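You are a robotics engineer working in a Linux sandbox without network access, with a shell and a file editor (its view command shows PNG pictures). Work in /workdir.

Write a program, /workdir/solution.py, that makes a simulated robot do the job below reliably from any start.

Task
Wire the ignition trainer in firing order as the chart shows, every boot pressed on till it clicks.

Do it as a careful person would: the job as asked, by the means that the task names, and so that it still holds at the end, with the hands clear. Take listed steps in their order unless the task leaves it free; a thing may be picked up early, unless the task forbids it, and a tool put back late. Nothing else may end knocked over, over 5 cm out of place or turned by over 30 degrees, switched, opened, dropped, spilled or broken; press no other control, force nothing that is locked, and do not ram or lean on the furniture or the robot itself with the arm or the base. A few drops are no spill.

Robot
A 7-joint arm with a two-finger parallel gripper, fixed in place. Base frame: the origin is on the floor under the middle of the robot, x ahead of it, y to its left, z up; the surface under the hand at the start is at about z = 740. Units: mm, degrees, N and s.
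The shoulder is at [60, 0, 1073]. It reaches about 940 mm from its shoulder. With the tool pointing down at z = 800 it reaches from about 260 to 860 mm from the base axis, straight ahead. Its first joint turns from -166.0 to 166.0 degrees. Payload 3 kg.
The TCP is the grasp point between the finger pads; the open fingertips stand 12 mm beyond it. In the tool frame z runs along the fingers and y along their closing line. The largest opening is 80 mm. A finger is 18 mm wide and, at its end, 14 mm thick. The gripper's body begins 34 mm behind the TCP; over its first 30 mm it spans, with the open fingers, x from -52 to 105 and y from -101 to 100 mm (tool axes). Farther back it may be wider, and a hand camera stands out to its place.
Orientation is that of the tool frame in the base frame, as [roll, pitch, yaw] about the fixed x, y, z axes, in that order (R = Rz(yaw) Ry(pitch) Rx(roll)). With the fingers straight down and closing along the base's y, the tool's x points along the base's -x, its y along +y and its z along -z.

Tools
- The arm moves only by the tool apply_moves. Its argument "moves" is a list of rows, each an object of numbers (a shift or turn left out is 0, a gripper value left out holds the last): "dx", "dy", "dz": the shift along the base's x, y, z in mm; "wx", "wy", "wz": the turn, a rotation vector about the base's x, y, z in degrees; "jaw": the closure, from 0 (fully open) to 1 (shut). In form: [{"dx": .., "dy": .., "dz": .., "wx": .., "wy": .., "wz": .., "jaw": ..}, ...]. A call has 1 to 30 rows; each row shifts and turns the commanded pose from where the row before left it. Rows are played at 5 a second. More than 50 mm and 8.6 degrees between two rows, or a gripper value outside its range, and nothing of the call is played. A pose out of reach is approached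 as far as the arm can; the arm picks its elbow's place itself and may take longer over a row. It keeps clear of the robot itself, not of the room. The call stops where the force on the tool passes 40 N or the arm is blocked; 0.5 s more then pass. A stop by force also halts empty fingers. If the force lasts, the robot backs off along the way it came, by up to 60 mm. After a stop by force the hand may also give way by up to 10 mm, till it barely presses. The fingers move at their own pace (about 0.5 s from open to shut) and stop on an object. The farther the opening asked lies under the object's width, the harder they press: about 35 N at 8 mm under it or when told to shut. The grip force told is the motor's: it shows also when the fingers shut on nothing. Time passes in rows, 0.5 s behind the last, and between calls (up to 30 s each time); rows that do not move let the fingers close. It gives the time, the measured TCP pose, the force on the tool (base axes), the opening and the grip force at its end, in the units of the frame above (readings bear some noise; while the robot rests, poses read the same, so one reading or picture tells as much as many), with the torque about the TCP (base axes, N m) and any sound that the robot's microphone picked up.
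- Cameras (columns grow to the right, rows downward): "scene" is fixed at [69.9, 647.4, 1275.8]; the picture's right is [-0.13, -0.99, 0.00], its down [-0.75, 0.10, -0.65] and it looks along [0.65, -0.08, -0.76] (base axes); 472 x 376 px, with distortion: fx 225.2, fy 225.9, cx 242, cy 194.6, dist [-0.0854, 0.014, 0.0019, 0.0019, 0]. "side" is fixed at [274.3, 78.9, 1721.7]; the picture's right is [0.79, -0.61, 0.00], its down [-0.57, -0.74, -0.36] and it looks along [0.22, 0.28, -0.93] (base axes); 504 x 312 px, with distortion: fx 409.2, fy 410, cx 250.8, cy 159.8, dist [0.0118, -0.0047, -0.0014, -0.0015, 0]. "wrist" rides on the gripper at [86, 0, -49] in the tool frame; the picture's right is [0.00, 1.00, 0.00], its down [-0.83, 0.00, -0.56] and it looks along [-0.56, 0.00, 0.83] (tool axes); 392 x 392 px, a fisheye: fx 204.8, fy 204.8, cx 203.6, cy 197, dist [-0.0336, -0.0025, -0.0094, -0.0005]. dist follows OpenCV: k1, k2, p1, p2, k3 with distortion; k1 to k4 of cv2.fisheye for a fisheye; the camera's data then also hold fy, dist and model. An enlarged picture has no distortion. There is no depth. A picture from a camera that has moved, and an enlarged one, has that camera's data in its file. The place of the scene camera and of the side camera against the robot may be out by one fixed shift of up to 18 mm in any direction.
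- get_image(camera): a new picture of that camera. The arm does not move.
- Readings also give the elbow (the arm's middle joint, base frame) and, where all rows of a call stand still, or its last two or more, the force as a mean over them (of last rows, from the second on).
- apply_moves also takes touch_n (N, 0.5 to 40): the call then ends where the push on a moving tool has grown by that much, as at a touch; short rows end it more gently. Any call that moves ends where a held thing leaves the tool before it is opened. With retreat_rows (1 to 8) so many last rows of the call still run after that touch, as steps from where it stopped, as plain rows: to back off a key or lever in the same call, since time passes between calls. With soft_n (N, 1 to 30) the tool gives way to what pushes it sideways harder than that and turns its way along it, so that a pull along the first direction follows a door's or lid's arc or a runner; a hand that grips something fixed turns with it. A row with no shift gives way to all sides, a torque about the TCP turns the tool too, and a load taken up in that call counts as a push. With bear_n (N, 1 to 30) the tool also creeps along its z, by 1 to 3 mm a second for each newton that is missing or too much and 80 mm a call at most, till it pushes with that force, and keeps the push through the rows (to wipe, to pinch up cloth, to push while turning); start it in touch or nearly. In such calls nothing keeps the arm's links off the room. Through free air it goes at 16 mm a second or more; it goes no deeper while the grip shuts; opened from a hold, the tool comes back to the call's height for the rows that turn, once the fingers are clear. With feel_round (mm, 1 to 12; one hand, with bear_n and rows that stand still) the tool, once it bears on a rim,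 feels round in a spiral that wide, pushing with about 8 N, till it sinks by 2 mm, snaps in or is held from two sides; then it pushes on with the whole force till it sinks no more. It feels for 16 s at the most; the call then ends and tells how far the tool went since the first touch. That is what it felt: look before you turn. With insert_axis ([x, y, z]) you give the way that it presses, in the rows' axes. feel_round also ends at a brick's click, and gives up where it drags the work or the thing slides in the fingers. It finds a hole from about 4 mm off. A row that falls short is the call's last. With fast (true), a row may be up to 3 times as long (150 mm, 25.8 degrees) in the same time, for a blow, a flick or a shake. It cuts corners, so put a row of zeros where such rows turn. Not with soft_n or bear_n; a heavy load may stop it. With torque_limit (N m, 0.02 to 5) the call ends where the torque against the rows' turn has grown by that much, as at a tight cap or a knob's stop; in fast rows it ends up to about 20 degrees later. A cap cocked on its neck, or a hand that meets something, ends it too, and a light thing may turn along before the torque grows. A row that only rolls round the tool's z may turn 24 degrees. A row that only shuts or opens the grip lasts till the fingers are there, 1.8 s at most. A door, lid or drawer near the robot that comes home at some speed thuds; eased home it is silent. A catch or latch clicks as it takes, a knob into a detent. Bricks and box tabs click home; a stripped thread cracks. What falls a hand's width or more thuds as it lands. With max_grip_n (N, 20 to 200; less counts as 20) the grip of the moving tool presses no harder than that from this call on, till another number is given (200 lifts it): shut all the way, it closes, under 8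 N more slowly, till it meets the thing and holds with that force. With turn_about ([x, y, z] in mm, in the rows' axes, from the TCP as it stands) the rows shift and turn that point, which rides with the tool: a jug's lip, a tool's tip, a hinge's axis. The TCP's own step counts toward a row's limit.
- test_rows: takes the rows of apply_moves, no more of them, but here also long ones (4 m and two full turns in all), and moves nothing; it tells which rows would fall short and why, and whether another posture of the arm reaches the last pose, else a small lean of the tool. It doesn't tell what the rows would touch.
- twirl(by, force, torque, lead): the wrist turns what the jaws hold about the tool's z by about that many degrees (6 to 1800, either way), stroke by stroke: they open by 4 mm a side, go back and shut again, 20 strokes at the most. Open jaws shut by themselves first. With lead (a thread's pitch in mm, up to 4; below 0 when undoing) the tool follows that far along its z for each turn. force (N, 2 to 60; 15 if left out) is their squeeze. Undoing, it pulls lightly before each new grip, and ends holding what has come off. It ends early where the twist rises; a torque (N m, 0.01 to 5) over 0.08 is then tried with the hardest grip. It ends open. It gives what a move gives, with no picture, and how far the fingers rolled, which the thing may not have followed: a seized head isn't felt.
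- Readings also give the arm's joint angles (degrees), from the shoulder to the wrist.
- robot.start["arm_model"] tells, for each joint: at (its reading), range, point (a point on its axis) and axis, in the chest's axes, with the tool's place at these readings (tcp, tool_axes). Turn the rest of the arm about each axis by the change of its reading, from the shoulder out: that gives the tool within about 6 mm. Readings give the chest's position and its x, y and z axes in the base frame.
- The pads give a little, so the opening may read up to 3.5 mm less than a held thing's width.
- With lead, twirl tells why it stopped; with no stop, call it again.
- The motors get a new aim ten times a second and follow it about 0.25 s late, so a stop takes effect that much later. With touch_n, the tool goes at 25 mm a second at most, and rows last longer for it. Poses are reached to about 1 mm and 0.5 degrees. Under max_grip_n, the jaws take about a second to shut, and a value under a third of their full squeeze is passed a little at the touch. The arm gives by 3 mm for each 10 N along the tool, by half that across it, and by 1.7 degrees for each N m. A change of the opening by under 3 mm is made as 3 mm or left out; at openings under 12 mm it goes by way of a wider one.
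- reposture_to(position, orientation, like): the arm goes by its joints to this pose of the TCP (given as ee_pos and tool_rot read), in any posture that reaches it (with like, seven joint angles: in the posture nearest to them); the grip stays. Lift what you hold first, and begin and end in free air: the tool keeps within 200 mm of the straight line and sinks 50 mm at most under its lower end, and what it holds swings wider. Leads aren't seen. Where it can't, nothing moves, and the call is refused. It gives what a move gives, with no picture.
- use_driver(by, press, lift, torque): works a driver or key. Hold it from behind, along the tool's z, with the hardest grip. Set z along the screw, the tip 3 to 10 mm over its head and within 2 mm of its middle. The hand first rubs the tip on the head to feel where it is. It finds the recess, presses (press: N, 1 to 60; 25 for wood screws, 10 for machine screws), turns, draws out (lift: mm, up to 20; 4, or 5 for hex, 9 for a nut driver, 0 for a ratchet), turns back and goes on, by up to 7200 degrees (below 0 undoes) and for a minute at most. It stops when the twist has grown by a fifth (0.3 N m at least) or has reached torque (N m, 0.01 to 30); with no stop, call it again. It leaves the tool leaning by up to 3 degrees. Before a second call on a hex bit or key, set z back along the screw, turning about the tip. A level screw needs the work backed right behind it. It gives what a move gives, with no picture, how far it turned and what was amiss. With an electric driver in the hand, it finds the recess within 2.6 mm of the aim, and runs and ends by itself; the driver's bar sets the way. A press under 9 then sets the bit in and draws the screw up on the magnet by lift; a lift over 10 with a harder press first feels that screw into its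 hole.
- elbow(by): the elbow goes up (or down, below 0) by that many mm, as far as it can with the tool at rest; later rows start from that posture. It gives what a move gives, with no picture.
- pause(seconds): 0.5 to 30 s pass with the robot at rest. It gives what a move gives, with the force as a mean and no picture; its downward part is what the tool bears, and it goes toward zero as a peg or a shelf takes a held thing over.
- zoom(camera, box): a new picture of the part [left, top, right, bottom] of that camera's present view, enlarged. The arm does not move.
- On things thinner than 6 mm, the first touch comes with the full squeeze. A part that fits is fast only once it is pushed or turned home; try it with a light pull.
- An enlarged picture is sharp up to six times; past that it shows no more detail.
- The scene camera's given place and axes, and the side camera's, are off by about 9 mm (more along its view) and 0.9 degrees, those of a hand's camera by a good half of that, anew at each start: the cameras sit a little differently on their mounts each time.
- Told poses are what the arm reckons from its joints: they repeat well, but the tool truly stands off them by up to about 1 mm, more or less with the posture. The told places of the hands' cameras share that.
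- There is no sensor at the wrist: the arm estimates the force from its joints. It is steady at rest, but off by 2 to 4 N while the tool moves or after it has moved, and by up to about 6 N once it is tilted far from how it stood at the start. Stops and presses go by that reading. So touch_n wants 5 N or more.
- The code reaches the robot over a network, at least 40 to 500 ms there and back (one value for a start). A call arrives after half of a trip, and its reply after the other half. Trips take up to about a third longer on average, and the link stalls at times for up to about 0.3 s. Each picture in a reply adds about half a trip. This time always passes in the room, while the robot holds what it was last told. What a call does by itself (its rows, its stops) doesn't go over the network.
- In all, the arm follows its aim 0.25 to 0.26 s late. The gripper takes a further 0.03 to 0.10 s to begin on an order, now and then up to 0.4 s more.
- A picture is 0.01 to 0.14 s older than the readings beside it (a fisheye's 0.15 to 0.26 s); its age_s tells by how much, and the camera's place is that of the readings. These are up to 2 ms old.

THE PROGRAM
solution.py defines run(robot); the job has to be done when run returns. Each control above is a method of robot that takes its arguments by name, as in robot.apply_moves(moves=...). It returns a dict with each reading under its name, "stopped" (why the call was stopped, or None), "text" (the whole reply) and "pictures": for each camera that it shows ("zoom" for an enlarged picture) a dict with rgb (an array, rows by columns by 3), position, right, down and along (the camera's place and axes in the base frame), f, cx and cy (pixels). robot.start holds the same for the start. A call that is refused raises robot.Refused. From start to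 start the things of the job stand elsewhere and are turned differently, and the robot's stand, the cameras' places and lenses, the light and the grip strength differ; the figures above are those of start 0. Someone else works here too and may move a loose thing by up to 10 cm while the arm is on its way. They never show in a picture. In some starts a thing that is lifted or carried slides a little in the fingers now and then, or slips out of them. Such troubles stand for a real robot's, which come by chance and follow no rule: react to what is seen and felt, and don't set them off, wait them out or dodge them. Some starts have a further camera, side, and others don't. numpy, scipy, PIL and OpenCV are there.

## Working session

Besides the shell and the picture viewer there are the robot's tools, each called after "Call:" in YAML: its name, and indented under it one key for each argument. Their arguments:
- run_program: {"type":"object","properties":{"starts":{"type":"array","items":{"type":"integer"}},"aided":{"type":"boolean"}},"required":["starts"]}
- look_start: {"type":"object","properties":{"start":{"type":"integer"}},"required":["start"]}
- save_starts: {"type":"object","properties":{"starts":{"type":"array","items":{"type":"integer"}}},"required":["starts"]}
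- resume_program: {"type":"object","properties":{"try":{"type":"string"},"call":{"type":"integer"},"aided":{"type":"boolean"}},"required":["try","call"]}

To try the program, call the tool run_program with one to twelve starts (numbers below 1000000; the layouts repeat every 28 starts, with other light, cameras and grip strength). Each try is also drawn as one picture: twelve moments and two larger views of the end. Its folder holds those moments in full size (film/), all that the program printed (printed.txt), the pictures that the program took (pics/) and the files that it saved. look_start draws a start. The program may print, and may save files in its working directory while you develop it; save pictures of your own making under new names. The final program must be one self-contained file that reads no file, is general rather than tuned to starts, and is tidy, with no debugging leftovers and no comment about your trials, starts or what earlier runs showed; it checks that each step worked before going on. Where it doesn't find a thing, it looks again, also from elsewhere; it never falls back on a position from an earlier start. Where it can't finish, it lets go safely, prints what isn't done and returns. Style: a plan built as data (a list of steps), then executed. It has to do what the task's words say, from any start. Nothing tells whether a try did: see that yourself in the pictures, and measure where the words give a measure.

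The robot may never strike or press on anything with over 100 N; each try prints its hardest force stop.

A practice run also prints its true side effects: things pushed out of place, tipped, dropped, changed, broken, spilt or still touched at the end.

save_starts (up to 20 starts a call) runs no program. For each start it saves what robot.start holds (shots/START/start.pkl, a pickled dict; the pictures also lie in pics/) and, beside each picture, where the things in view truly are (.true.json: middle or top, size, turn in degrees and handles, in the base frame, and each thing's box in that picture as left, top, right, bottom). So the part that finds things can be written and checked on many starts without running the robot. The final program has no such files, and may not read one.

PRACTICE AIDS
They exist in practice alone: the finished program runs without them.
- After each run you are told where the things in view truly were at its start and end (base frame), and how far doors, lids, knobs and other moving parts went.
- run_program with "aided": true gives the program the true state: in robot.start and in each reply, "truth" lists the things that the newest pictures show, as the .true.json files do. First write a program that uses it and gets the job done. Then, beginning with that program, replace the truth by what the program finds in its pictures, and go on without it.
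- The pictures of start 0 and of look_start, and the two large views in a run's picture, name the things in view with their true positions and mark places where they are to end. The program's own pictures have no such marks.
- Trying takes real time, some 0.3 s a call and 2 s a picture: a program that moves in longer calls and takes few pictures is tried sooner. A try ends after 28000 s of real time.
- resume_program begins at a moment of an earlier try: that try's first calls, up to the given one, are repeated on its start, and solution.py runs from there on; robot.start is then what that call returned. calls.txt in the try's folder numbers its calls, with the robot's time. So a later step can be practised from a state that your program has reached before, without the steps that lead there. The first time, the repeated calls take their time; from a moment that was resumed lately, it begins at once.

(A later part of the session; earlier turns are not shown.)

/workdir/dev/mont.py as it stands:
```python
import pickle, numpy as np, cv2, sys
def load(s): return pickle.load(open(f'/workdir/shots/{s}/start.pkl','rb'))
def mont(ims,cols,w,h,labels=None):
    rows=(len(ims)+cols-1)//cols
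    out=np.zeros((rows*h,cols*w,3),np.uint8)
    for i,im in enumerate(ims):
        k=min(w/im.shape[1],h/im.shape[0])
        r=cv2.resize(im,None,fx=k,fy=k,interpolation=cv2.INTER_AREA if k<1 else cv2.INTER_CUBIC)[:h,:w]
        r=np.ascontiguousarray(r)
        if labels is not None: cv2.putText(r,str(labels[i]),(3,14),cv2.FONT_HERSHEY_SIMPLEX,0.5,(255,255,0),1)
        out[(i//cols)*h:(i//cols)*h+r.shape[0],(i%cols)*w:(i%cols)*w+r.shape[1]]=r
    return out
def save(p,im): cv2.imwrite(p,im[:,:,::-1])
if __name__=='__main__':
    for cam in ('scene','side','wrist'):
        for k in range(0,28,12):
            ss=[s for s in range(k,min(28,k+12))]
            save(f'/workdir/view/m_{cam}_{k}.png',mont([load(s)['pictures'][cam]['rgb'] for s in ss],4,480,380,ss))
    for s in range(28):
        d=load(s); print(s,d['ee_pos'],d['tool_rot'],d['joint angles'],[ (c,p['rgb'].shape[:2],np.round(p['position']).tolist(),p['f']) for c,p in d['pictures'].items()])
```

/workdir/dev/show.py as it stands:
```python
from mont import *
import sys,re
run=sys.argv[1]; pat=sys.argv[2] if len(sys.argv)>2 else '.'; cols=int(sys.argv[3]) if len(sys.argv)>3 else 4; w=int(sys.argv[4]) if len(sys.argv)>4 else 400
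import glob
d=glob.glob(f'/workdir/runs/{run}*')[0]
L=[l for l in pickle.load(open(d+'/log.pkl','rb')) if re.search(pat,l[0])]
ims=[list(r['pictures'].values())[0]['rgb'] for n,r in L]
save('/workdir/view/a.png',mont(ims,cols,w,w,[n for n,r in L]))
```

```bash
cd /workdir/dev; grep -v -e chart -e coil  ../runs/011*/printed.txt | cut -c1-150 | head -38;  python3 show.py 011 . 5 390
```

```text
glide [-0.6  0.5 -0.2] 1.8 [322.8, 508.3, 1049.8] [-180.0, -0.1, -134.7] F [0.1, -1.6, 2.0] [0.16, -0.07, -0.15] w 80.1 0.1 [58, 5, 5, 115, 0, 60, 18]
glide [0.5 0.5 0.6] 5.6 [339.0, 596.0, 875.6] [-180.0, -45.0, -21.1] F [-1.6, -1.3, 2.7] [-0.19, 0.28, 0.14] w 39.9 0.1 [71, 38, 5, 96, -55, 66, -51] 
glide [0.2 0.3 0.6] 6.8 [338.7, 595.8, 780.6] [-179.8, -45.0, -21.4] F [0.1, -1.2, 1.3] [-0.23, 0.17, 0.04] w 39.9 0.0 [71, 49, 4, 92, -58, 61, -45] {
glide [ 0.1 -0.5 -1. ] 8.6 [338.6, 595.0, 754.0] [-179.9, -45.0, -21.3] F [-0.8, 0.2, 2.5] [-0.26, 0.23, 0.06] w 39.9 0.1 [71, 52, 4, 91, -59, 60, -44
grip 9.6 [338.6, 595.0, 754.0] [-179.9, -45.0, -21.3] F [-1.0, 0.3, 2.2] [-0.25, 0.22, 0.06] w 11.7 35.0 [71, 52, 4, 91, -59, 60, -44] {'mean force': 
glide [-0.1 -0.1  0. ] 11.4 [338.4, 595.4, 955.0] [179.9, -45.0, -20.7] F [-0.8, 0.4, -1.6] [-0.29, 0.08, -0.24] w 11.7 34.4 [69, 30, 8, 97, -53, 70, 
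glide [0.1 0.6 0.8] 13.0 [344.7, 671.1, 980.8] [180.0, -44.7, -44.8] F [-1.2, -1.0, -0.6] [-0.22, 0.04, -0.13] w 11.7 35.4 [77, 66, 4, 32, -41, 107, -
   hor plug lead [-76.0, 10.0, -132.0] 848.0 None None 959.0
   hor long boot [7.0, 0.0, -5.0] 975.0 126 92.0 None
   hor short boot [17.0, 57.0, -223.0] 757.0 68 49.0 None
glide [ 0.2 -0.2  0.2] 17.2 [344.8, 670.3, 980.2] [-180.0, -0.2, -45.2] F [0.5, 0.4, 0.8] [-0.05, 0.08, -0.11] w 11.7 35.2 [53, 39, 19, 77, -13, 66, -
   45 plug lead [-124.0, 15.0, -80.0] 900.0 None None 977.0
   45 long boot [1.0, 0.0, -8.0] 972.0 82 30.0 None
   45 short boot [-80.0, 49.0, -219.0] 761.0 33 38.0 None
glide [-0.9 -0.1 -0.5] 21.5 [343.7, 670.4, 979.5] [179.7, 45.2, -45.0] F [0.8, -1.3, 1.7] [0.21, -0.33, -0.14] w 11.7 34.6 [26, 42, 43, 93, 24, 46, -9
   vert plug lead [-113.0, 30.0, 10.0] 990.0 None None 1052.0
   vert long boot [-6.0, -0.0, -6.0] 975.0 37 -10.0 None
   vert short boot [-85.0, 42.0, -122.0] 858.0 26 11.0 None
glide [ 0.6 -0.6 -0.7] 27.6 [345.2, 669.9, 979.3] [-179.8, -45.0, -45.2] F [-1.4, -0.8, 1.0] [-0.36, 0.2, -0.02] w 11.7 35.1 [77, 65, 2, 33, -40, 106,
   hor plug lead [-85.0, 8.0, -131.0] 848.0 None None 958.0
   hor long boot [7.0, -0.0, -5.0] 974.0 126 92.0 None
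   hor short boot [-21.0, 94.0, -222.0] 757.0 68 73.0 None
glide [ 0.  -0.7  1.2] 33.3 [344.6, 669.8, 981.2] [-179.9, 45.0, -44.7] F [-0.6, -1.2, 2.6] [0.03, -0.39, -0.16] w 11.7 34.9 [24, 42, 44, 93, 23, 46, 
   vert plug lead [-114.0, 30.0, 9.0] 990.0 None None 1052.0
   vert long boot [-6.0, 0.0, -6.0] 975.0 37 -10.0 None
   vert short boot [-85.0, 42.0, -123.0] 858.0 26 11.0 None
glide [-1.4 -0.2  0.4] 38.0 [343.2, 670.3, 980.4] [179.9, 44.9, -5.4] F [1.0, -1.2, -0.1] [0.15, -0.17, -0.27] w 11.7 34.8 [37, 63, 42, 49, 5, 93, -10
   vert400 plug lead [-107.0, -48.0, 10.0] 990.0 None None 1052.0
   vert400 long boot [-4.0, -3.0, -5.0] 975.0 37 30.0 None
   vert400 short boot [-91.0, -19.0, -121.0] 859.0 26 50.0 None
glide [ 1.1 -0.8 -0.4] 42.0 [345.7, 669.7, 979.6] [-179.9, 45.2, -45.0] F [-1.9, -0.5, 2.5] [-0.06, -0.52, -0.06] w 11.7 35.5 [24, 42, 45, 93, 22, 45,
   vert plug lead [-113.0, 30.0, 9.0] 989.0 None None 1051.0
   vert long boot [-6.0, -0.0, -6.0] 974.0 37 -10.0 None
   vert short boot [-84.0, 40.0, -122.0] 858.0 26 10.0 None
glide [-1.2  0.3  0. ] 45.8 [343.4, 670.8, 850.0] [-179.7, 44.9, -45.0] F [0.5, -1.5, 2.2] [0.15, -0.27, -0.08] w 11.7 35.0 [28, 55, 41, 92, 21, 36, -
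   low plug lead [-111.0, 29.0, 31.0] 881.0 None None 940.0
   low long boot [-6.0, 0.0, -6.0] 844.0 37 -10.0 None
   low short boot [-86.0, 41.0, -89.0] 761.0 27 5.0 None
```

View /workdir/view/a.png

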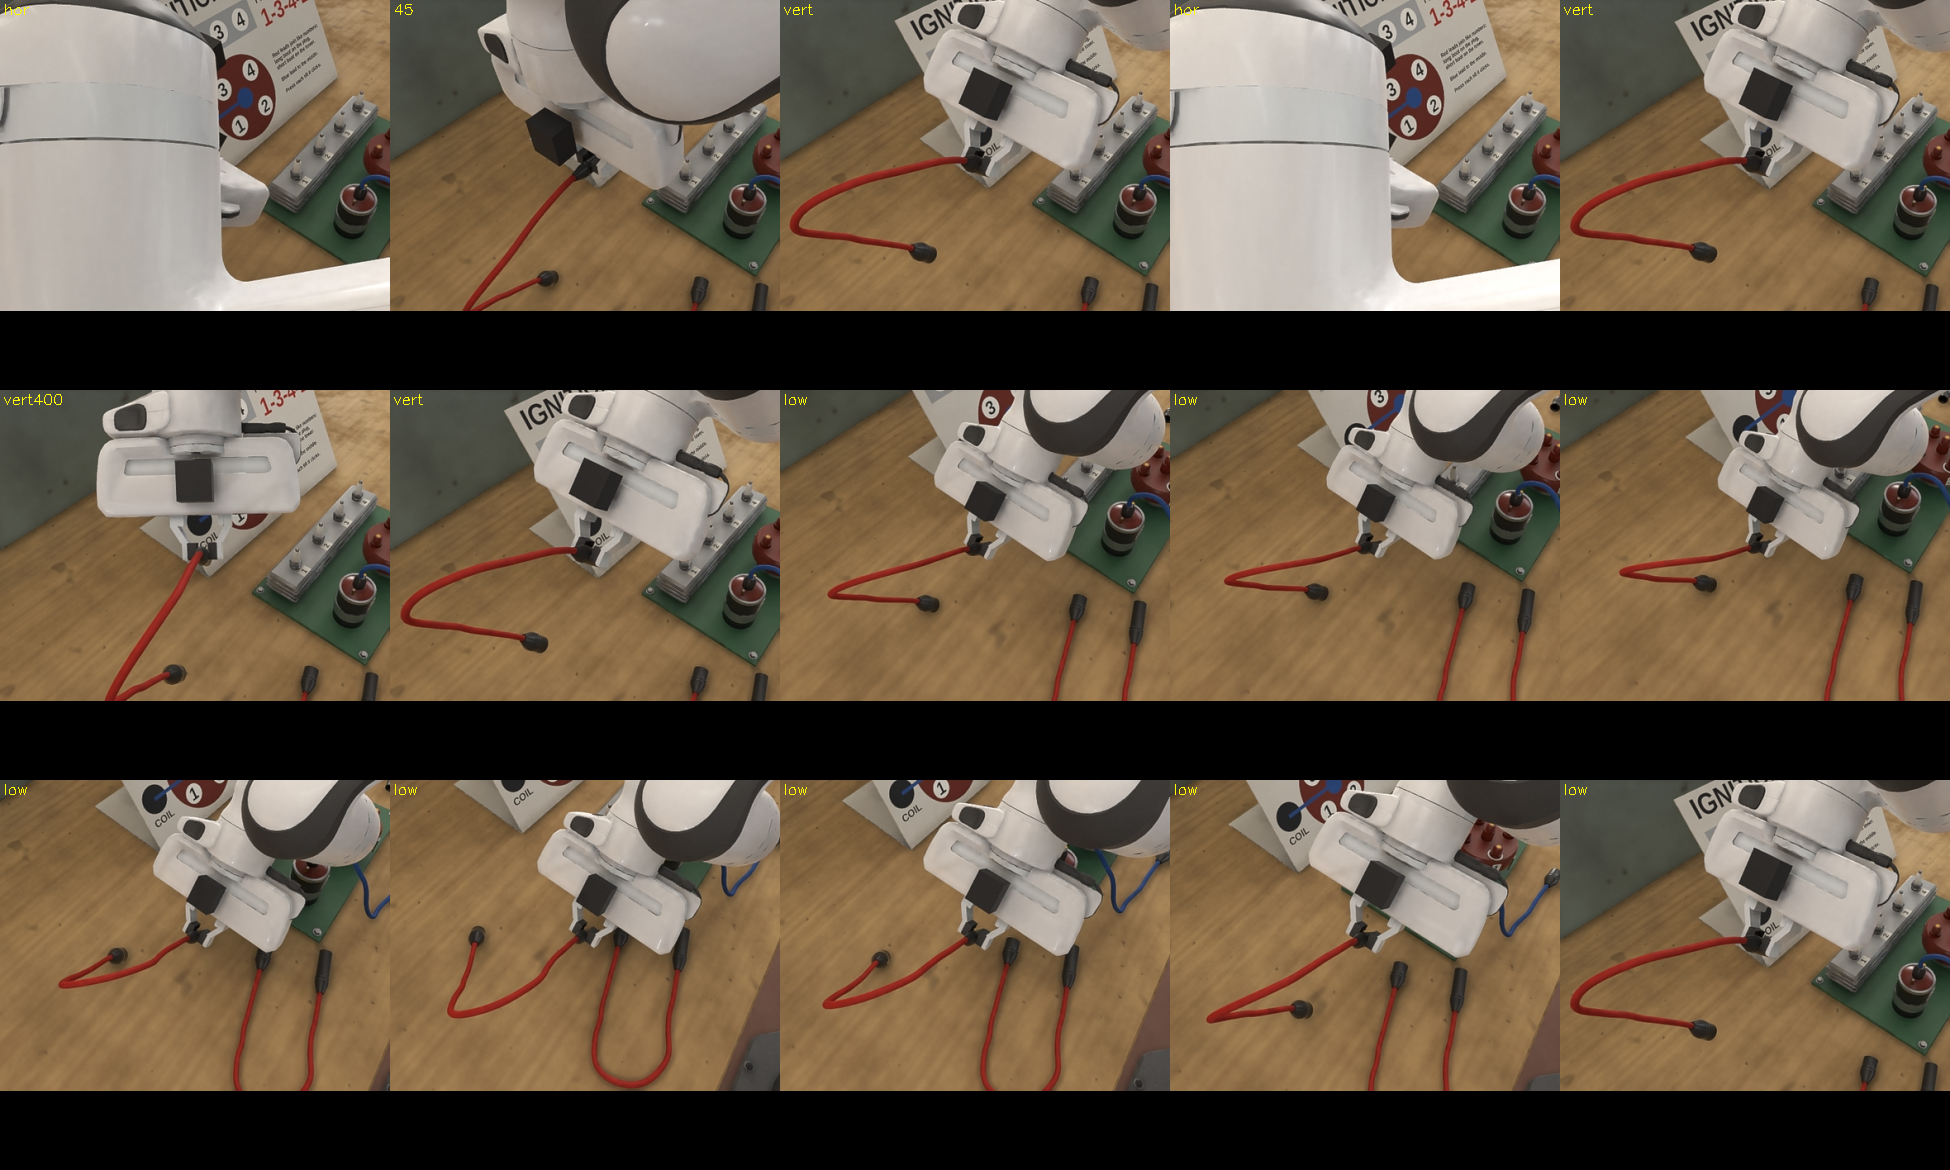

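```bash
cd /workdir; ls; ls dev runs; cat dev/base.py
```

```text
dev
pics
runs
shots
solution.py
start0
view
dev:
ba0.py
ba1.py
ba2.py
base.py
exp.py
ik0.py
m2.py
mont.py
show.py

runs:
002_start1
004_start0
005_start0
006_start0
007_start0
008_start0
009_start0
010_start0
011_start0
import numpy as np, cv2, pickle
from scipy.spatial.transform import Rotation as Rot

def Rz(d): return Rot.from_euler('z',d,degrees=True).as_matrix()
def Ry(d): return Rot.from_euler('y',d,degrees=True).as_matrix()
def Rx(d): return Rot.from_euler('x',d,degrees=True).as_matrix()
DOWN=np.diag([-1.,1,-1])
class Arm:
    def __init__(s,robot):
        s.robot=robot; s.take(robot.start); s.log=[]
    def take(s,r):
        s.last=r
        if 'ee_pos' in r:
            s.p=np.array(r['ee_pos'],float); s.R=Rot.from_euler('xyz',r['tool_rot'],degrees=True).as_matrix()
        return r
    def rows(s,p,R,step=40,turn=8,p0=None,R0=None):
        p0=s.p if p0 is None else p0; R0=s.R if R0 is None else R0
        d=np.array(p,float)-p0; w=Rot.from_matrix(R@R0.T).as_rotvec(degrees=True)
        n=int(max(1,np.ceil(np.linalg.norm(d)/step),np.ceil(np.linalg.norm(w)/turn)))
        return [dict(zip(('dx','dy','dz','wx','wy','wz'),map(float,np.r_[d,w]/n))) for _ in range(n)]
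    def go(s,p,R=None,jaw=None,step=40,**kw):
        R=s.R if R is None else R
        rows=s.rows(p,R,step)
        if jaw is not None: rows[0]['jaw']=jaw
        for i in range(0,len(rows),30):
            r=s.take(s.robot.apply_moves(moves=rows[i:i+30],**kw))
            if r['stopped']: print('STOP',r['stopped']); break
        return r
    def keep(s,name,r):
        s.log.append((name,{k:v for k,v in r.items()}))
        pickle.dump(s.log,open('log.pkl','wb'))
CAM_P=np.array([86.,0,-49]); CAM_A=np.array([-0.5611,0,0.8278])
def look_pose(target,dist,R):
    return np.array(target,float)-dist*(R@CAM_A)-R@CAM_P
def fish_px(pic,P):
    d=np.array(P,float)-pic['position']; c=np.stack([d@pic['right'],d@pic['down'],d@pic['along']],-1)
    r=np.hypot(c[...,0],c[...,1]); th=np.arctan2(r,c[...,2]); k=pic['dist']
    td=th*(1+k[0]*th**2+k[1]*th**4+k[2]*th**6+k[3]*th**8)
    return np.stack([pic['cx']+pic['f']*td*c[...,0]/r,pic['cy']+pic['f']*td*c[...,1]/r],-1)
def rad_px(pic,P):
    d=np.array(P,float)-pic['position']; x=d@pic['right']/(d@pic['along']); y=d@pic['down']/(d@pic['along'])
    return np.array([pic['cx']+pic['f']*x,pic['cy']+pic['f']*y])
class Kin:
    def __init__(s,start):
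        m=start['arm_model']; o=np.array(start['chest position'],float)
        s.q0=np.array(m['at']); s.lim=np.array(m['range']); s.pt=np.array(m['point'])+o; s.ax=np.array(m['axis'],float)
        s.ax/=np.linalg.norm(s.ax,axis=1)[:,None]
        s.tcp=np.array(start['ee_pos'],float); s.R0=Rot.from_euler('xyz',start['tool_rot'],degrees=True).as_matrix()
    def fk(s,q):
        Rs=Rot.from_rotvec(s.ax*np.radians(np.array(q)-s.q0)[:,None]).as_matrix()
        R=np.eye(3); t=np.zeros(3); P=[];A=[]
        for i in range(7):
            P.append(R@s.pt[i]+t); A.append(R@s.ax[i])
            t=t+R@(s.pt[i]-Rs[i]@s.pt[i]); R=R@Rs[i]
        return R@s.tcp+t,R@s.R0,np.array(P),np.array(A)
    def ik(s,p,R,q,it=100):
        q=np.array(q,float); mid=s.lim.mean(1); half=(s.lim[:,1]-s.lim[:,0])/2
        for k in range(it):
            p1,R1,P,A=s.fk(q)
            e=np.r_[p-p1,300*Rot.from_matrix(R@R1.T).as_rotvec()]
            J=np.r_[np.cross(A,p1-P).T,300*A.T]
            Ji=J.T@np.linalg.inv(J@J.T+100*np.eye(6))
            g=-((q-mid)/half)**3*0.1; g[2]-=0.002*q[2]
            dq=Ji@e+(np.eye(7)-Ji@J)@g*(k<it-15)
            q=np.clip(q+np.degrees(dq)/max(1,np.abs(dq).max()/0.2),s.lim[:,0]+1,s.lim[:,1]-1)
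        return q,np.linalg.norm(e)
def frame(z,x):
    z=np.array(z,float); z/=np.linalg.norm(z); x=np.array(x,float); x-=z*(x@z); x/=np.linalg.norm(x)
    return np.c_[x,np.cross(z,x),z]
U=np.array([1,-1,0])/2**.5; V=np.array([1,1,0])/2**.5; Z=np.array([0,0,1.])
def ori(b,t): return Rz(b-225)@Ry(t)@DOWN   # b: board azimuth of the camera side, 270 = toward robot
class Arm2(Arm):
    b=225.; t=0.
    def sync(s,b0):
        c=s.R[:,0]; s.t=np.degrees(np.arcsin(c[2])); b=baz(c); s.b=b+360*round((b0-b)/360)
    def glide(s,p,b,t,step=40,turn=8,jaw=None,**kw):
        p=np.array(p,float); n=int(max(1,np.ceil(np.linalg.norm(p-s.p)/step),np.ceil(np.hypot(b-s.b,t-s.t)/turn)))
        rows=[]; p0,R0=s.p,s.R
        for i in range(1,n+1):
            f=i/n; p1=s.p+(p-s.p)*f; R1=ori(s.b+(b-s.b)*f,s.t+(t-s.t)*f)
            rows+=s.rows(p1,R1,50,8.5,p0,R0); p0,R0=p1,R1
        if jaw is not None: rows[0]['jaw']=jaw
        for i in range(0,len(rows),30):
            r=s.take(s.robot.apply_moves(moves=rows[i:i+30],**kw))
            if r['stopped']: print('STOP',r['stopped']); break
        s.b,s.t=b,t
        s.say('glide',np.round(s.p-p,1))
        return r
    def say(s,*w):
        r=s.last; extra={k:v for k,v in r.items() if k not in ('stopped','text','t','ee_pos','tool_rot','ft_force','wrist_torque','grip_width','grasp_force','joint angles','elbow',"joints allow a turn about the tool's z of",'chest position','chest axes','truth','pictures')}
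        print(*w,r['t'],r['ee_pos'],r['tool_rot'],'F',r['ft_force'],r['wrist_torque'],'w',r['grip_width'],r['grasp_force'],np.round(r['joint angles']).astype(int).tolist(),extra)
    def z(s,name,box,cam='wrist'):
        r=s.robot.zoom(camera=cam,box=[float(b) for b in box]); r['arm']=(s.p.copy(),s.R.copy(),s.last['joint angles']); s.keep(name,r); return r
    def zat(s,name,P,w,cam):
        c=rad_px(s.robot.start['pictures'][cam],P); return s.z(name,[c[0]-w,c[1]-w*.7,c[0]+w,c[1]+w*.7],cam)
def bdir(b): return U*np.cos(np.radians(b))+V*np.sin(np.radians(b))
def baz(d): return np.degrees(np.arctan2(d@V,d@U))
```

```bash
cd /workdir; cat solution.py | sed -n '/^class Arm2/,$p'; cat dev/show.py; cat dev/mont.py; cat dev/ba1.py
```

```text
class Arm2(Arm):
    b=225.; t=0.
    def sync(s,b0):
        c=s.R[:,0]; s.t=np.degrees(np.arcsin(c[2])); b=baz(c); s.b=b+360*round((b0-b)/360)
    def glide(s,p,b,t,step=40,turn=8,jaw=None,**kw):
        p=np.array(p,float); n=int(max(1,np.ceil(np.linalg.norm(p-s.p)/step),np.ceil(np.hypot(b-s.b,t-s.t)/turn)))
        rows=[]; p0,R0=s.p,s.R
        for i in range(1,n+1):
            f=i/n; p1=s.p+(p-s.p)*f; R1=ori(s.b+(b-s.b)*f,s.t+(t-s.t)*f)
            rows+=s.rows(p1,R1,50,8.5,p0,R0); p0,R0=p1,R1
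        if jaw is not None: rows[0]['jaw']=jaw
        for i in range(0,len(rows),30):
            r=s.take(s.robot.apply_moves(moves=rows[i:i+30],**kw))
            if r['stopped']: print('STOP',r['stopped']); break
        s.b,s.t=b,t
        s.say('glide',np.round(s.p-p,1))
        return r
    def say(s,*w):
        r=s.last; extra={k:v for k,v in r.items() if k not in ('stopped','text','t','ee_pos','tool_rot','ft_force','wrist_torque','grip_width','grasp_force','joint angles','elbow',"joints allow a turn about the tool's z of",'chest position','chest axes','truth','pictures')}
        print(*w,r['t'],r['ee_pos'],r['tool_rot'],'F',r['ft_force'],r['wrist_torque'],'w',r['grip_width'],r['grasp_force'],np.round(r['joint angles']).astype(int).tolist(),extra)
    def z(s,name,box,cam='wrist'):
        r=s.robot.zoom(camera=cam,box=[float(b) for b in box]); r['arm']=(s.p.copy(),s.R.copy(),s.last['joint angles']); s.keep(name,r); return r
    def zat(s,name,P,w,cam):
        c=rad_px(s.robot.start['pictures'][cam],P); return s.z(name,[c[0]-w,c[1]-w*.7,c[0]+w,c[1]+w*.7],cam)
def bdir(b): return U*np.cos(np.radians(b))+V*np.sin(np.radians(b))
def baz(d): return np.degrees(np.arctan2(d@V,d@U))
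c=np.array([464.8,366.4,0])
def B(u,v,z): return c+u*U+v*V+z*Z
SC=dict(position=np.array([69.9,647.4,1275.8]),right=np.array([-0.1255,-0.9921,0]),down=np.array([-0.7516,0.0951,-0.6528]),along=np.array([0.6476,-0.0819,-0.7575]),f=225.2,cx=242,cy=194.6)
SI=dict(position=np.array([274.3,78.9,1721.7]),right=np.array([0.7909,-0.612,0]),down=np.array([-0.572,-0.7392,-0.3555]),along=np.array([0.2175,0.2812,-0.9347]),f=409.2,cx=250.8,cy=159.8)
def zat(s,name,P,w,cam):
    c=rad_px(SC if cam=='scene' else SI,P); return s.z(name,[c[0]-w,c[1]-w*.7,c[0]+w,c[1]+w*.7],cam)
Arm2.zat=zat
def pick(a,cen,tail,L,rad,g,b0):
    cen=np.array(cen,float); m=(cen-tail)*[1,1,0]; m/=np.linalg.norm(m); b=baz(m); b+=360*round((b0-b)/360)
    p=cen+m*(L/2-g); p[2]=740+15
    a.glide(p+120*Z,b,45,jaw=0.5)
    a.glide(p+25*Z,b,45); a.glide(p,b,45,step=5,touch_n=8)
    a.take(a.robot.apply_moves(moves=[{'jaw':1}])); a.say('grip')
    off=a.p[2]-740-rad
    a.glide(p+200*Z,b,45)
    return off
def put(a,post,b,g,off,t=-45,up=90):
    p=post+g*Z+off*bdir(b); robot=a.robot
    a.glide(p+up*Z,b,t); a.zat('over',post+50*Z,90,'scene')
    a.glide(p+8*Z,b,t); a.glide(p+8*Z,b,t)
    a.z('al',[143,170,263,290])
    for i in range(9):
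        a.take(robot.apply_moves(moves=[{'dz':-2}]*3+[{}]*2)); a.say('in',np.round(a.p-p,1))
        if 'snap' in a.last['text'] or a.last['ft_force'][2]>28: break
    a.z('in',[143,170,263,290]); a.zat('in',post+50*Z,90,'scene')
    a.take(robot.apply_moves(moves=[{'jaw':0.65}])); a.say('open')
    a.glide(a.p+40*bdir(b)+40*Z,b,t); a.glide(a.p+140*Z,b,t)
    a.zat('done',post+50*Z,90,'scene')
def truth(a,name):
    r=a.robot.get_image(camera='side'); r2=a.robot.get_image(camera='scene')
    for t in r['truth']+r2['truth']:
        if t['centre'][2]>755: print(name,{k:v for k,v in t.items() if k not in('size','box')})
def tr(a,name,pic=True):
    a.take(a.robot.pause(seconds=1.5))
    r=a.robot.get_image(camera='scene')
    def L(P): d=np.array(P)-a.p; return np.round([d@U,d@V,d[2]]).tolist()
    for t in r['truth']:
        if t['name'] not in('chart','coil lead') and np.linalg.norm(np.array(t['centre'][:2])-a.p[:2])<300 and (t['centre'][2]>753 or t['centre'][1]>560): print('  ',name,t['name'],L(t['centre']),t['centre'][2],t.get('tilt'),t.get('yaw'),t.get('top_z'))
    if pic: a.zat(name,a.p,110,'scene')
def run(robot):
    a=Arm2(robot)
    a.glide(B(-200,0,1050),270,0)
    off=pick(a,[345,593,749],[319,603,749],60,9,37,360)
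    H=B(-300,130,980)
    a.glide(H,360,45); tr(a,'hor')
    a.glide(H,360,0); tr(a,'45')
    a.glide(H,360,-45); tr(a,'vert')
    a.glide(H,360,45); tr(a,'hor')
    a.glide(H,360,-45); tr(a,'vert')
    a.glide(H,400,-45); tr(a,'vert400')
    a.glide(H,360,-45); tr(a,'vert')
    for P in (B(-300,130,850),B(-300,130,820),B(-300,130,800),B(-300,80,800),B(-300,30,800),B(-300,30,846),B(-300,30,900),B(-300,130,980)):
        a.glide(P,360,-45); tr(a,'low')
from mont import *
import sys,re
run=sys.argv[1]; pat=sys.argv[2] if len(sys.argv)>2 else '.'; cols=int(sys.argv[3]) if len(sys.argv)>3 else 4; w=int(sys.argv[4]) if len(sys.argv)>4 else 400
import glob
d=glob.glob(f'/workdir/runs/{run}*')[0]
L=[l for l in pickle.load(open(d+'/log.pkl','rb')) if re.search(pat,l[0])]
ims=[list(r['pictures'].values())[0]['rgb'] for n,r in L]
save('/workdir/view/a.png',mont(ims,cols,w,w,[n for n,r in L]))
import pickle, numpy as np, cv2, sys
def load(s): return pickle.load(open(f'/workdir/shots/{s}/start.pkl','rb'))
def mont(ims,cols,w,h,labels=None):
    rows=(len(ims)+cols-1)//cols
    out=np.zeros((rows*h,cols*w,3),np.uint8)
    for i,im in enumerate(ims):
        k=min(w/im.shape[1],h/im.shape[0])
        r=cv2.resize(im,None,fx=k,fy=k,interpolation=cv2.INTER_AREA if k<1 else cv2.INTER_CUBIC)[:h,:w]
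        r=np.ascontiguousarray(r)
        if labels is not None: cv2.putText(r,str(labels[i]),(3,14),cv2.FONT_HERSHEY_SIMPLEX,0.5,(255,255,0),1)
        out[(i//cols)*h:(i//cols)*h+r.shape[0],(i%cols)*w:(i%cols)*w+r.shape[1]]=r
    return out
def save(p,im): cv2.imwrite(p,im[:,:,::-1])
if __name__=='__main__':
    for cam in ('scene','side','wrist'):
        for k in range(0,28,12):
            ss=[s for s in range(k,min(28,k+12))]
            save(f'/workdir/view/m_{cam}_{k}.png',mont([load(s)['pictures'][cam]['rgb'] for s in ss],4,480,380,ss))
    for s in range(28):
        d=load(s); print(s,d['ee_pos'],d['tool_rot'],d['joint angles'],[ (c,p['rgb'].shape[:2],np.round(p['position']).tolist(),p['f']) for c,p in d['pictures'].items()])
from mont import *
from base import *
from scipy.optimize import least_squares
L=dict(pickle.load(open('/workdir/runs/006_start0/log.pkl','rb')))
k=490/392
def M(x,y,i): # montage coordinates -> px
    return ((x-(i%4)*490+.5)/k-.5,(y-(i//4)*490+.5)/k-.5)
obs=[('cap0',dict(t1=(314.6,90.6),t2=(149.5,92),c=(234.9,172.6),t3=(316,255.6),t4=(151,257))),
('cap1',dict(t1=(323.5,130),t2=(144.3,130.7),c=(233.3,226.8),t4=(151.1,268.2),t3=(307.2,267.5))),
('cap2',dict(t1=(118,87.1),t3=(288.6,129.9),c=(182.3,203.3),t2=(84.2,240.7),t4=(240.2,275.8))),
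('cap3',dict(t2=(299.7,150.6),t4=(135.2,192.2),c=(239,262.5),t1=(331.8,292.8),t3=(181,327.5))),
('cap4',dict(t2=(153.3,186.9),t1=(313.4,186.3),c=M(778,318,1),p4=M(556,409,1),p3=M(728,409,1),p2=M(903,409,1))),
('plugL6',dict(p4=M(105,777,4),p3=M(338,771,4))),
('plugL7',dict(p4=M(601,783,5),p3=M(829,783,5))),
('plugL8',dict(p4=M(1624,784,7),p3=M(1823,782,7))),
('plugR8',dict(p2=M(148,1269,8),p1=M(348,1267,8))),
]
names=sorted({n for _,o in obs for n in o})
def corr(r,x):
    p=r['pictures']['zoom']; P,R,_=r['arm']
    A=np.c_[p['right'],p['down'],p['along']]
    return p['position']+R@x[:3], Rot.from_rotvec(R@np.radians(x[3:6])).as_matrix()@A, p
def proj(r,x,X):
    C,A,p=corr(r,x); c=(X-C)@A
    return np.stack([p['cx']+p['f']*c[...,0]/c[...,2],p['cy']+p['f']*c[...,1]/c[...,2]],-1)
def res(x):
    out=[]
    for n,o in obs:
        for m,uv in o.items():
            i=names.index(m); out+=list((proj(L[n],x,x[6+3*i:9+3*i])-uv)*(1 if m[0]!='p' else .3))
    return np.r_[out,x[:3]/10,x[3:6]/1]
x0=np.r_[np.zeros(6),np.tile([480,370,830.],len(names))]
s=least_squares(res,x0); X=s.x
if __name__=='__main__':
  print(np.round(s.x[:6],2),np.round(s.fun,1))
  U=np.array([1,-1,0])/2**.5; V=np.array([1,1,0])/2**.5
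  c=s.x[6:9]
  for i,n in enumerate(names):
    P=s.x[6+3*i:9+3*i]; print(n,P.round(1),round((P-c)@U,1),round((P-c)@V,1))
  P=np.array([383,461,854]);print((P-c)@U,(P-c)@V)
  cov=np.linalg.inv(s.jac.T@s.jac); print(np.sqrt(np.diag(cov))[:9])
```

View /workdir/start0/pics/000_scene.png

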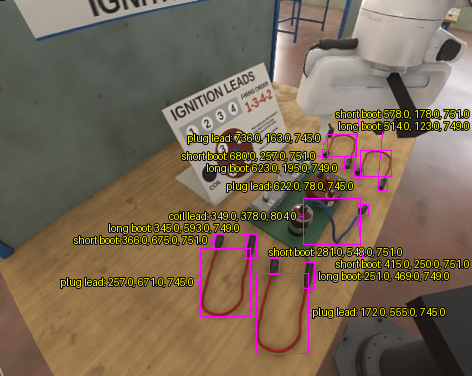

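View /workdir/start0/pics/000_wrist.png

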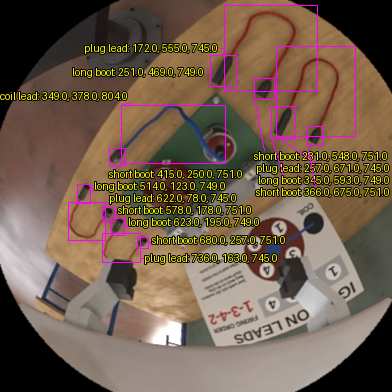

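View /workdir/start0/pics/000_side.png

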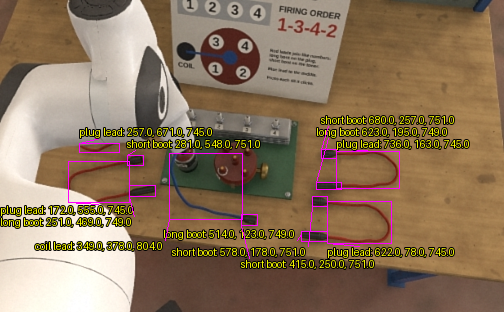

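```bash
cd /workdir; ls runs/008_start0 runs/010_start0 runs/010_start0/film; cat runs/010_start0/printed.txt | cut -c1-260; cd dev; python show.py 010 . 4 400
```

```text
runs/008_start0:
calls.txt
film
film.png
log.pkl
pics
printed.txt
solution.py

runs/010_start0:
calls.txt
film
film.png
log.pkl
pics
printed.txt
solution.py

runs/010_start0/film:
00_0s.png
01_5s.png
02_5s.png
03_11s.png
04_16s.png
05_22s.png
06_22s.png
07_28s.png
08_34s.png
09_35s.png
10_35s.png
11_35s.png
glide [-0.6  0.5 -0.2] 1.8 [322.8, 508.3, 1049.8] [-180.0, -0.1, -134.7] F [0.1, -1.6, 2.0] [0.16, -0.07, -0.15] w 80.1 0.1 [58, 5, 5, 115, 0, 60, 18] {}
glide [ 0.7 -0.6  0. ] 5.4 [250.9, 561.8, 875.0] [-179.5, -45.1, -25.3] F [-0.3, -0.6, 1.7] [-0.21, 0.25, -0.05] w 39.9 0.1 [74, 32, 10, 106, -52, 70, -41] {}
glide [ 0.3  0.6 -0.6] 6.6 [250.5, 563.0, 779.4] [179.9, -44.8, -25.2] F [-0.2, -1.6, 1.0] [-0.28, 0.05, 0.08] w 39.9 0.0 [74, 44, 8, 102, -55, 66, -35] {}
glide [ 0.4 -0.7 -0.2] 8.2 [250.6, 561.7, 754.8] [179.9, -44.8, -25.3] F [-1.1, 0.5, 0.5] [-0.27, 0.13, -0.09] w 39.9 0.1 [75, 47, 8, 100, -56, 64, -34] {}
grip 9.2 [249.8, 561.7, 754.6] [-179.9, -45.0, -25.1] F [-0.9, 0.1, 0.5] [-0.28, 0.11, -0.05] w 5.7 35.1 [75, 47, 8, 101, -56, 64, -34] {'mean force': [-0.95, 0.17, 0.47]}
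glide [ 0.  -0.8  1.2] 11.0 [250.2, 561.6, 956.2] [-180.0, -45.0, -25.0] F [-1.9, 0.4, -0.1] [-0.33, 0.13, -0.24] w 5.7 35.1 [72, 25, 12, 106, -49, 76, -47] {}
lift {'name': 'plug lead', 'centre': [181.0, 583.0, 876.0], 'corners': [[266.0, 555.0, 952.0], [131.0, 614.0, 891.0], [130.0, 610.0, 868.0], [223.0, 529.0, 777.0]], 'top_z': 952.0}
lift {'name': 'long boot', 'centre': [242.0, 514.0, 763.0], 'yaw': -124.0, 'tilt': 60, 'foot_top_z': [739.0, 787.0]}
lift {'name': 'short boot', 'centre': [281.0, 549.0, 953.0], 'yaw': -111.0, 'tilt': 93, 'foot_top_z': [939.0, 966.0]}
glide [ 0.3  1.8 -0.9] 14.3 [465.1, 331.4, 999.1] [-179.6, 45.2, -44.4] F [0.4, -0.1, 0.7] [0.16, -0.17, -0.07] w 5.7 34.9 [25, 10, 0, 120, 44, 74, -132] {}
up {'name': 'plug lead', 'centre': [392.0, 397.0, 1005.0], 'corners': [[462.0, 335.0, 982.0], [353.0, 440.0, 884.0], [353.0, 434.0, 987.0], [462.0, 335.0, 982.0]], 'top_z': 1071.0}
up {'name': 'long boot', 'centre': [351.0, 445.0, 857.0], 'yaw': -132.0, 'tilt': 11, 'foot_top_z': [825.0, 889.0]}
up {'name': 'short boot', 'centre': [464.0, 335.0, 966.0], 'yaw': -137.0, 'tilt': 6, 'foot_top_z': [947.0, 986.0]}
glide [ 0.1 -0.4 -0.4] 17.6 [466.2, 325.5, 895.1] [179.6, 44.9, -45.4] F [0.3, -1.2, 2.1] [0.07, -0.26, -0.02] w 5.7 35.1 [29, 20, -2, 122, 48, 66, -140] {}
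up {'name': 'plug lead', 'centre': [408.0, 380.0, 961.0], 'corners': [[463.0, 329.0, 879.0], [353.0, 440.0, 884.0], [353.0, 440.0, 884.0], [463.0, 329.0, 879.0]], 'top_z': 1022.0}
up {'name': 'long boot', 'centre': [351.0, 445.0, 857.0], 'yaw': -132.0, 'tilt': 11, 'foot_top_z': [825.0, 889.0]}
up {'name': 'short boot', 'centre': [465.0, 329.0, 863.0], 'yaw': -134.0, 'tilt': 6, 'foot_top_z': [843.0, 882.0]}
glide [0.3 0.4 0. ] 20.1 [466.5, 326.3, 891.1] [-179.8, 45.2, -45.0] F [-0.4, -1.8, 3.1] [-0.01, -0.35, -0.12] w 5.7 35.0 [28, 21, -2, 122, 49, 65, -141] {}
al {'name': 'plug lead', 'centre': [408.0, 379.0, 959.0], 'corners': [[463.0, 330.0, 875.0], [353.0, 440.0, 884.0], [353.0, 440.0, 884.0], [463.0, 330.0, 875.0]], 'top_z': 1020.0}
al {'name': 'long boot', 'centre': [351.0, 445.0, 857.0], 'yaw': -132.0, 'tilt': 11, 'foot_top_z': [825.0, 889.0]}
al {'name': 'short boot', 'centre': [465.0, 330.0, 859.0], 'yaw': -134.0, 'tilt': 6, 'foot_top_z': [839.0, 878.0]}
in 21.9 [466.3, 326.3, 887.4] [-179.8, 45.2, -45.0] F [0.2, -1.7, 3.1] [0.12, -0.3, -0.09] w 5.7 34.8 [28, 21, -2, 122, 49, 65, -141] {'mean force': [0.15, -1.75, 2.99]}
in {'name': 'plug lead', 'centre': [409.0, 379.0, 957.0], 'corners': [[463.0, 330.0, 871.0], [353.0, 440.0, 884.0], [353.0, 440.0, 884.0], [463.0, 330.0, 871.0]], 'top_z': 1018.0}
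in {'name': 'long boot', 'centre': [351.0, 445.0, 857.0], 'yaw': -132.0, 'tilt': 11, 'foot_top_z': [825.0, 889.0]}
in {'name': 'short boot', 'centre': [465.0, 330.0, 855.0], 'yaw': -134.0, 'tilt': 6, 'foot_top_z': [835.0, 875.0]}
in 23.4 [466.1, 326.2, 883.6] [-179.9, 45.2, -45.0] F [0.1, -2.2, 3.9] [0.18, -0.37, -0.02] w 5.7 35.1 [28, 21, -2, 122, 49, 65, -142] {'mean force': [0.14, -2.16, 4.07]}
in {'name': 'plug lead', 'centre': [409.0, 378.0, 955.0], 'corners': [[463.0, 330.0, 867.0], [353.0, 440.0, 884.0], [353.0, 440.0, 884.0], [463.0, 330.0, 867.0]], 'top_z': 1016.0}
in {'name': 'long boot', 'centre': [351.0, 445.0, 857.0], 'yaw': -132.0, 'tilt': 11, 'foot_top_z': [825.0, 889.0]}
in {'name': 'short boot', 'centre': [464.0, 330.0, 851.0], 'yaw': -134.0, 'tilt': 5, 'foot_top_z': [832.0, 871.0]}
in 25.1 [466.4, 326.3, 881.5] [-179.7, 45.2, -45.0] F [-0.5, -2.8, 8.0] [0.29, -0.38, -0.08] w 5.7 35.0 [28, 22, -2, 122, 49, 65, -142] {'mean force': [-0.54, -2.82, 8.01]}
in {'name': 'plug lead', 'centre': [410.0, 378.0, 954.0], 'corners': [[463.0, 330.0, 865.0], [353.0, 440.0, 884.0], [353.0, 440.0, 884.0], [463.0, 330.0, 865.0]], 'top_z': 1014.0}
in {'name': 'long boot', 'centre': [351.0, 445.0, 857.0], 'yaw': -132.0, 'tilt': 11, 'foot_top_z': [825.0, 889.0]}
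in {'name': 'short boot', 'centre': [464.0, 330.0, 849.0], 'yaw': -134.0, 'tilt': 4, 'foot_top_z': [830.0, 868.0]}
in 26.6 [467.2, 326.4, 880.0] [-179.6, 45.3, -44.8] F [-0.2, -2.7, 14.5] [0.22, -0.29, -0.02] w 5.7 34.8 [28, 22, -2, 122, 49, 64, -142] {'mean force': [-0.19, -2.59, 14.48]}
in {'name': 'plug lead', 'centre': [411.0, 378.0, 953.0], 'corners': [[464.0, 330.0, 864.0], [353.0, 440.0, 884.0], [353.0, 440.0, 884.0], [464.0, 330.0, 864.0]], 'top_z': 1013.0}
in {'name': 'long boot', 'centre': [351.0, 445.0, 857.0], 'yaw': -132.0, 'tilt': 11, 'foot_top_z': [825.0, 889.0]}
in {'name': 'short boot', 'centre': [465.0, 330.0, 848.0], 'yaw': -134.0, 'tilt': 3, 'foot_top_z': [829.0, 867.0]}
in 28.2 [467.8, 326.2, 877.5] [-179.4, 45.3, -44.7] F [0.6, -2.6, 19.4] [0.16, -0.12, 0.06] w 5.7 34.4 [28, 22, -2, 122, 49, 64, -142] {'mean force': [0.62, -2.58, 19.57]}
in {'name': 'plug lead', 'centre': [411.0, 377.0, 952.0], 'corners': [[465.0, 330.0, 861.0], [353.0, 440.0, 884.0], [353.0, 440.0, 884.0], [465.0, 330.0, 861.0]], 'top_z': 1012.0}
in {'name': 'long boot', 'centre': [351.0, 445.0, 857.0], 'yaw': -132.0, 'tilt': 11, 'foot_top_z': [825.0, 889.0]}
in {'name': 'short boot', 'centre': [465.0, 330.0, 846.0], 'yaw': -134.0, 'tilt': 2, 'foot_top_z': [827.0, 864.0]}
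in 29.8 [468.0, 326.2, 874.0] [-179.4, 45.3, -44.7] F [1.1, -3.1, 20.7] [0.13, -0.16, 0.06] w 5.7 35.4 [28, 23, -2, 122, 50, 64, -143] {'mean force': [0.88, -2.8, 20.25], 'heard': 'snap'}
in {'name': 'plug lead', 'centre': [412.0, 376.0, 950.0], 'corners': [[465.0, 330.0, 858.0], [353.0, 440.0, 884.0], [353.0, 440.0, 884.0], [465.0, 330.0, 858.0]], 'top_z': 1010.0}
in {'name': 'long boot', 'centre': [351.0, 445.0, 857.0], 'yaw': -132.0, 'tilt': 11, 'foot_top_z': [825.0, 889.0]}
in {'name': 'short boot', 'centre': [465.0, 329.0, 842.0], 'yaw': -134.0, 'tilt': 2, 'foot_top_z': [824.0, 861.0]}
open 32.0 [468.2, 325.9, 873.5] [-179.4, 45.3, -44.7] F [1.3, -2.3, 3.5] [0.16, -0.17, 0.06] w 27.6 0.1 [28, 23, -2, 122, 50, 64, -143] {'mean force': [1.17, -2.32, 3.87]}
glide [-2.5 -0.1 -5.7] 33.0 [494.0, 297.5, 907.8] [179.5, 44.7, -45.5] F [-1.2, -1.4, 1.4] [0.15, -0.22, -0.22] w 27.6 0.1 [26, 21, -4, 119, 45, 70, -140] {}
glide [0.5 0.4 0.1] 34.4 [494.5, 297.9, 1047.9] [180.0, 44.9, -44.7] F [0.7, -1.5, 1.5] [0.14, -0.22, -0.03] w 27.6 0.0 [24, 8, -3, 115, 41, 82, -130] {}
done {'name': 'plug lead', 'centre': [415.0, 380.0, 950.0], 'corners': [[465.0, 333.0, 890.0], [353.0, 440.0, 884.0], [353.0, 440.0, 884.0], [465.0, 330.0, 858.0]], 'top_z': 1010.0}
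done {'name': 'long boot', 'centre': [351.0, 445.0, 857.0], 'yaw': -132.0, 'tilt': 11, 'foot_top_z': [825.0, 889.0]}
done {'name': 'short boot', 'centre': [465.0, 329.0, 842.0], 'yaw': -134.0, 'tilt': 2, 'foot_top_z': [824.0, 861.0]}
done {'name': 'coil lead', 'centre': [350.0, 378.0, 804.0], 'corners': [[383.0, 461.0, 854.0], [335.0, 420.0, 872.0], [405.0, 263.0, 751.0], [405.0, 263.0, 751.0]], 'top_z': 888.0}
done {'name': 'chart', 'centre': [703.0, 590.0, 873.0], 'yaw': -47.0, 'tilt': 0, 'foot_top_z': [740.0, 1005.0]}
done {'name': 'plug lead', 'centre': [415.0, 380.0, 950.0], 'corners': [[465.0, 333.0, 890.0], [353.0, 440.0, 884.0], [353.0, 440.0, 884.0], [465.0, 330.0, 858.0]], 'top_z': 1010.0}
done {'name': 'long boot', 'centre': [351.0, 445.0, 857.0], 'yaw': -132.0, 'tilt': 11, 'foot_top_z': [825.0, 889.0]}
done {'name': 'short boot', 'centre': [465.0, 329.0, 842.0], 'yaw': -134.0, 'tilt': 2, 'foot_top_z': [824.0, 861.0]}
done {'name': 'coil lead', 'centre': [350.0, 378.0, 804.0], 'corners': [[383.0, 461.0, 854.0], [335.0, 420.0, 872.0], [405.0, 263.0, 751.0], [405.0, 263.0, 751.0]], 'top_z': 888.0}
done {'name': 'chart', 'centre': [703.0, 590.0, 873.0], 'yaw': -47.0, 'tilt': 0, 'foot_top_z': [740.0, 1005.0]}
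```

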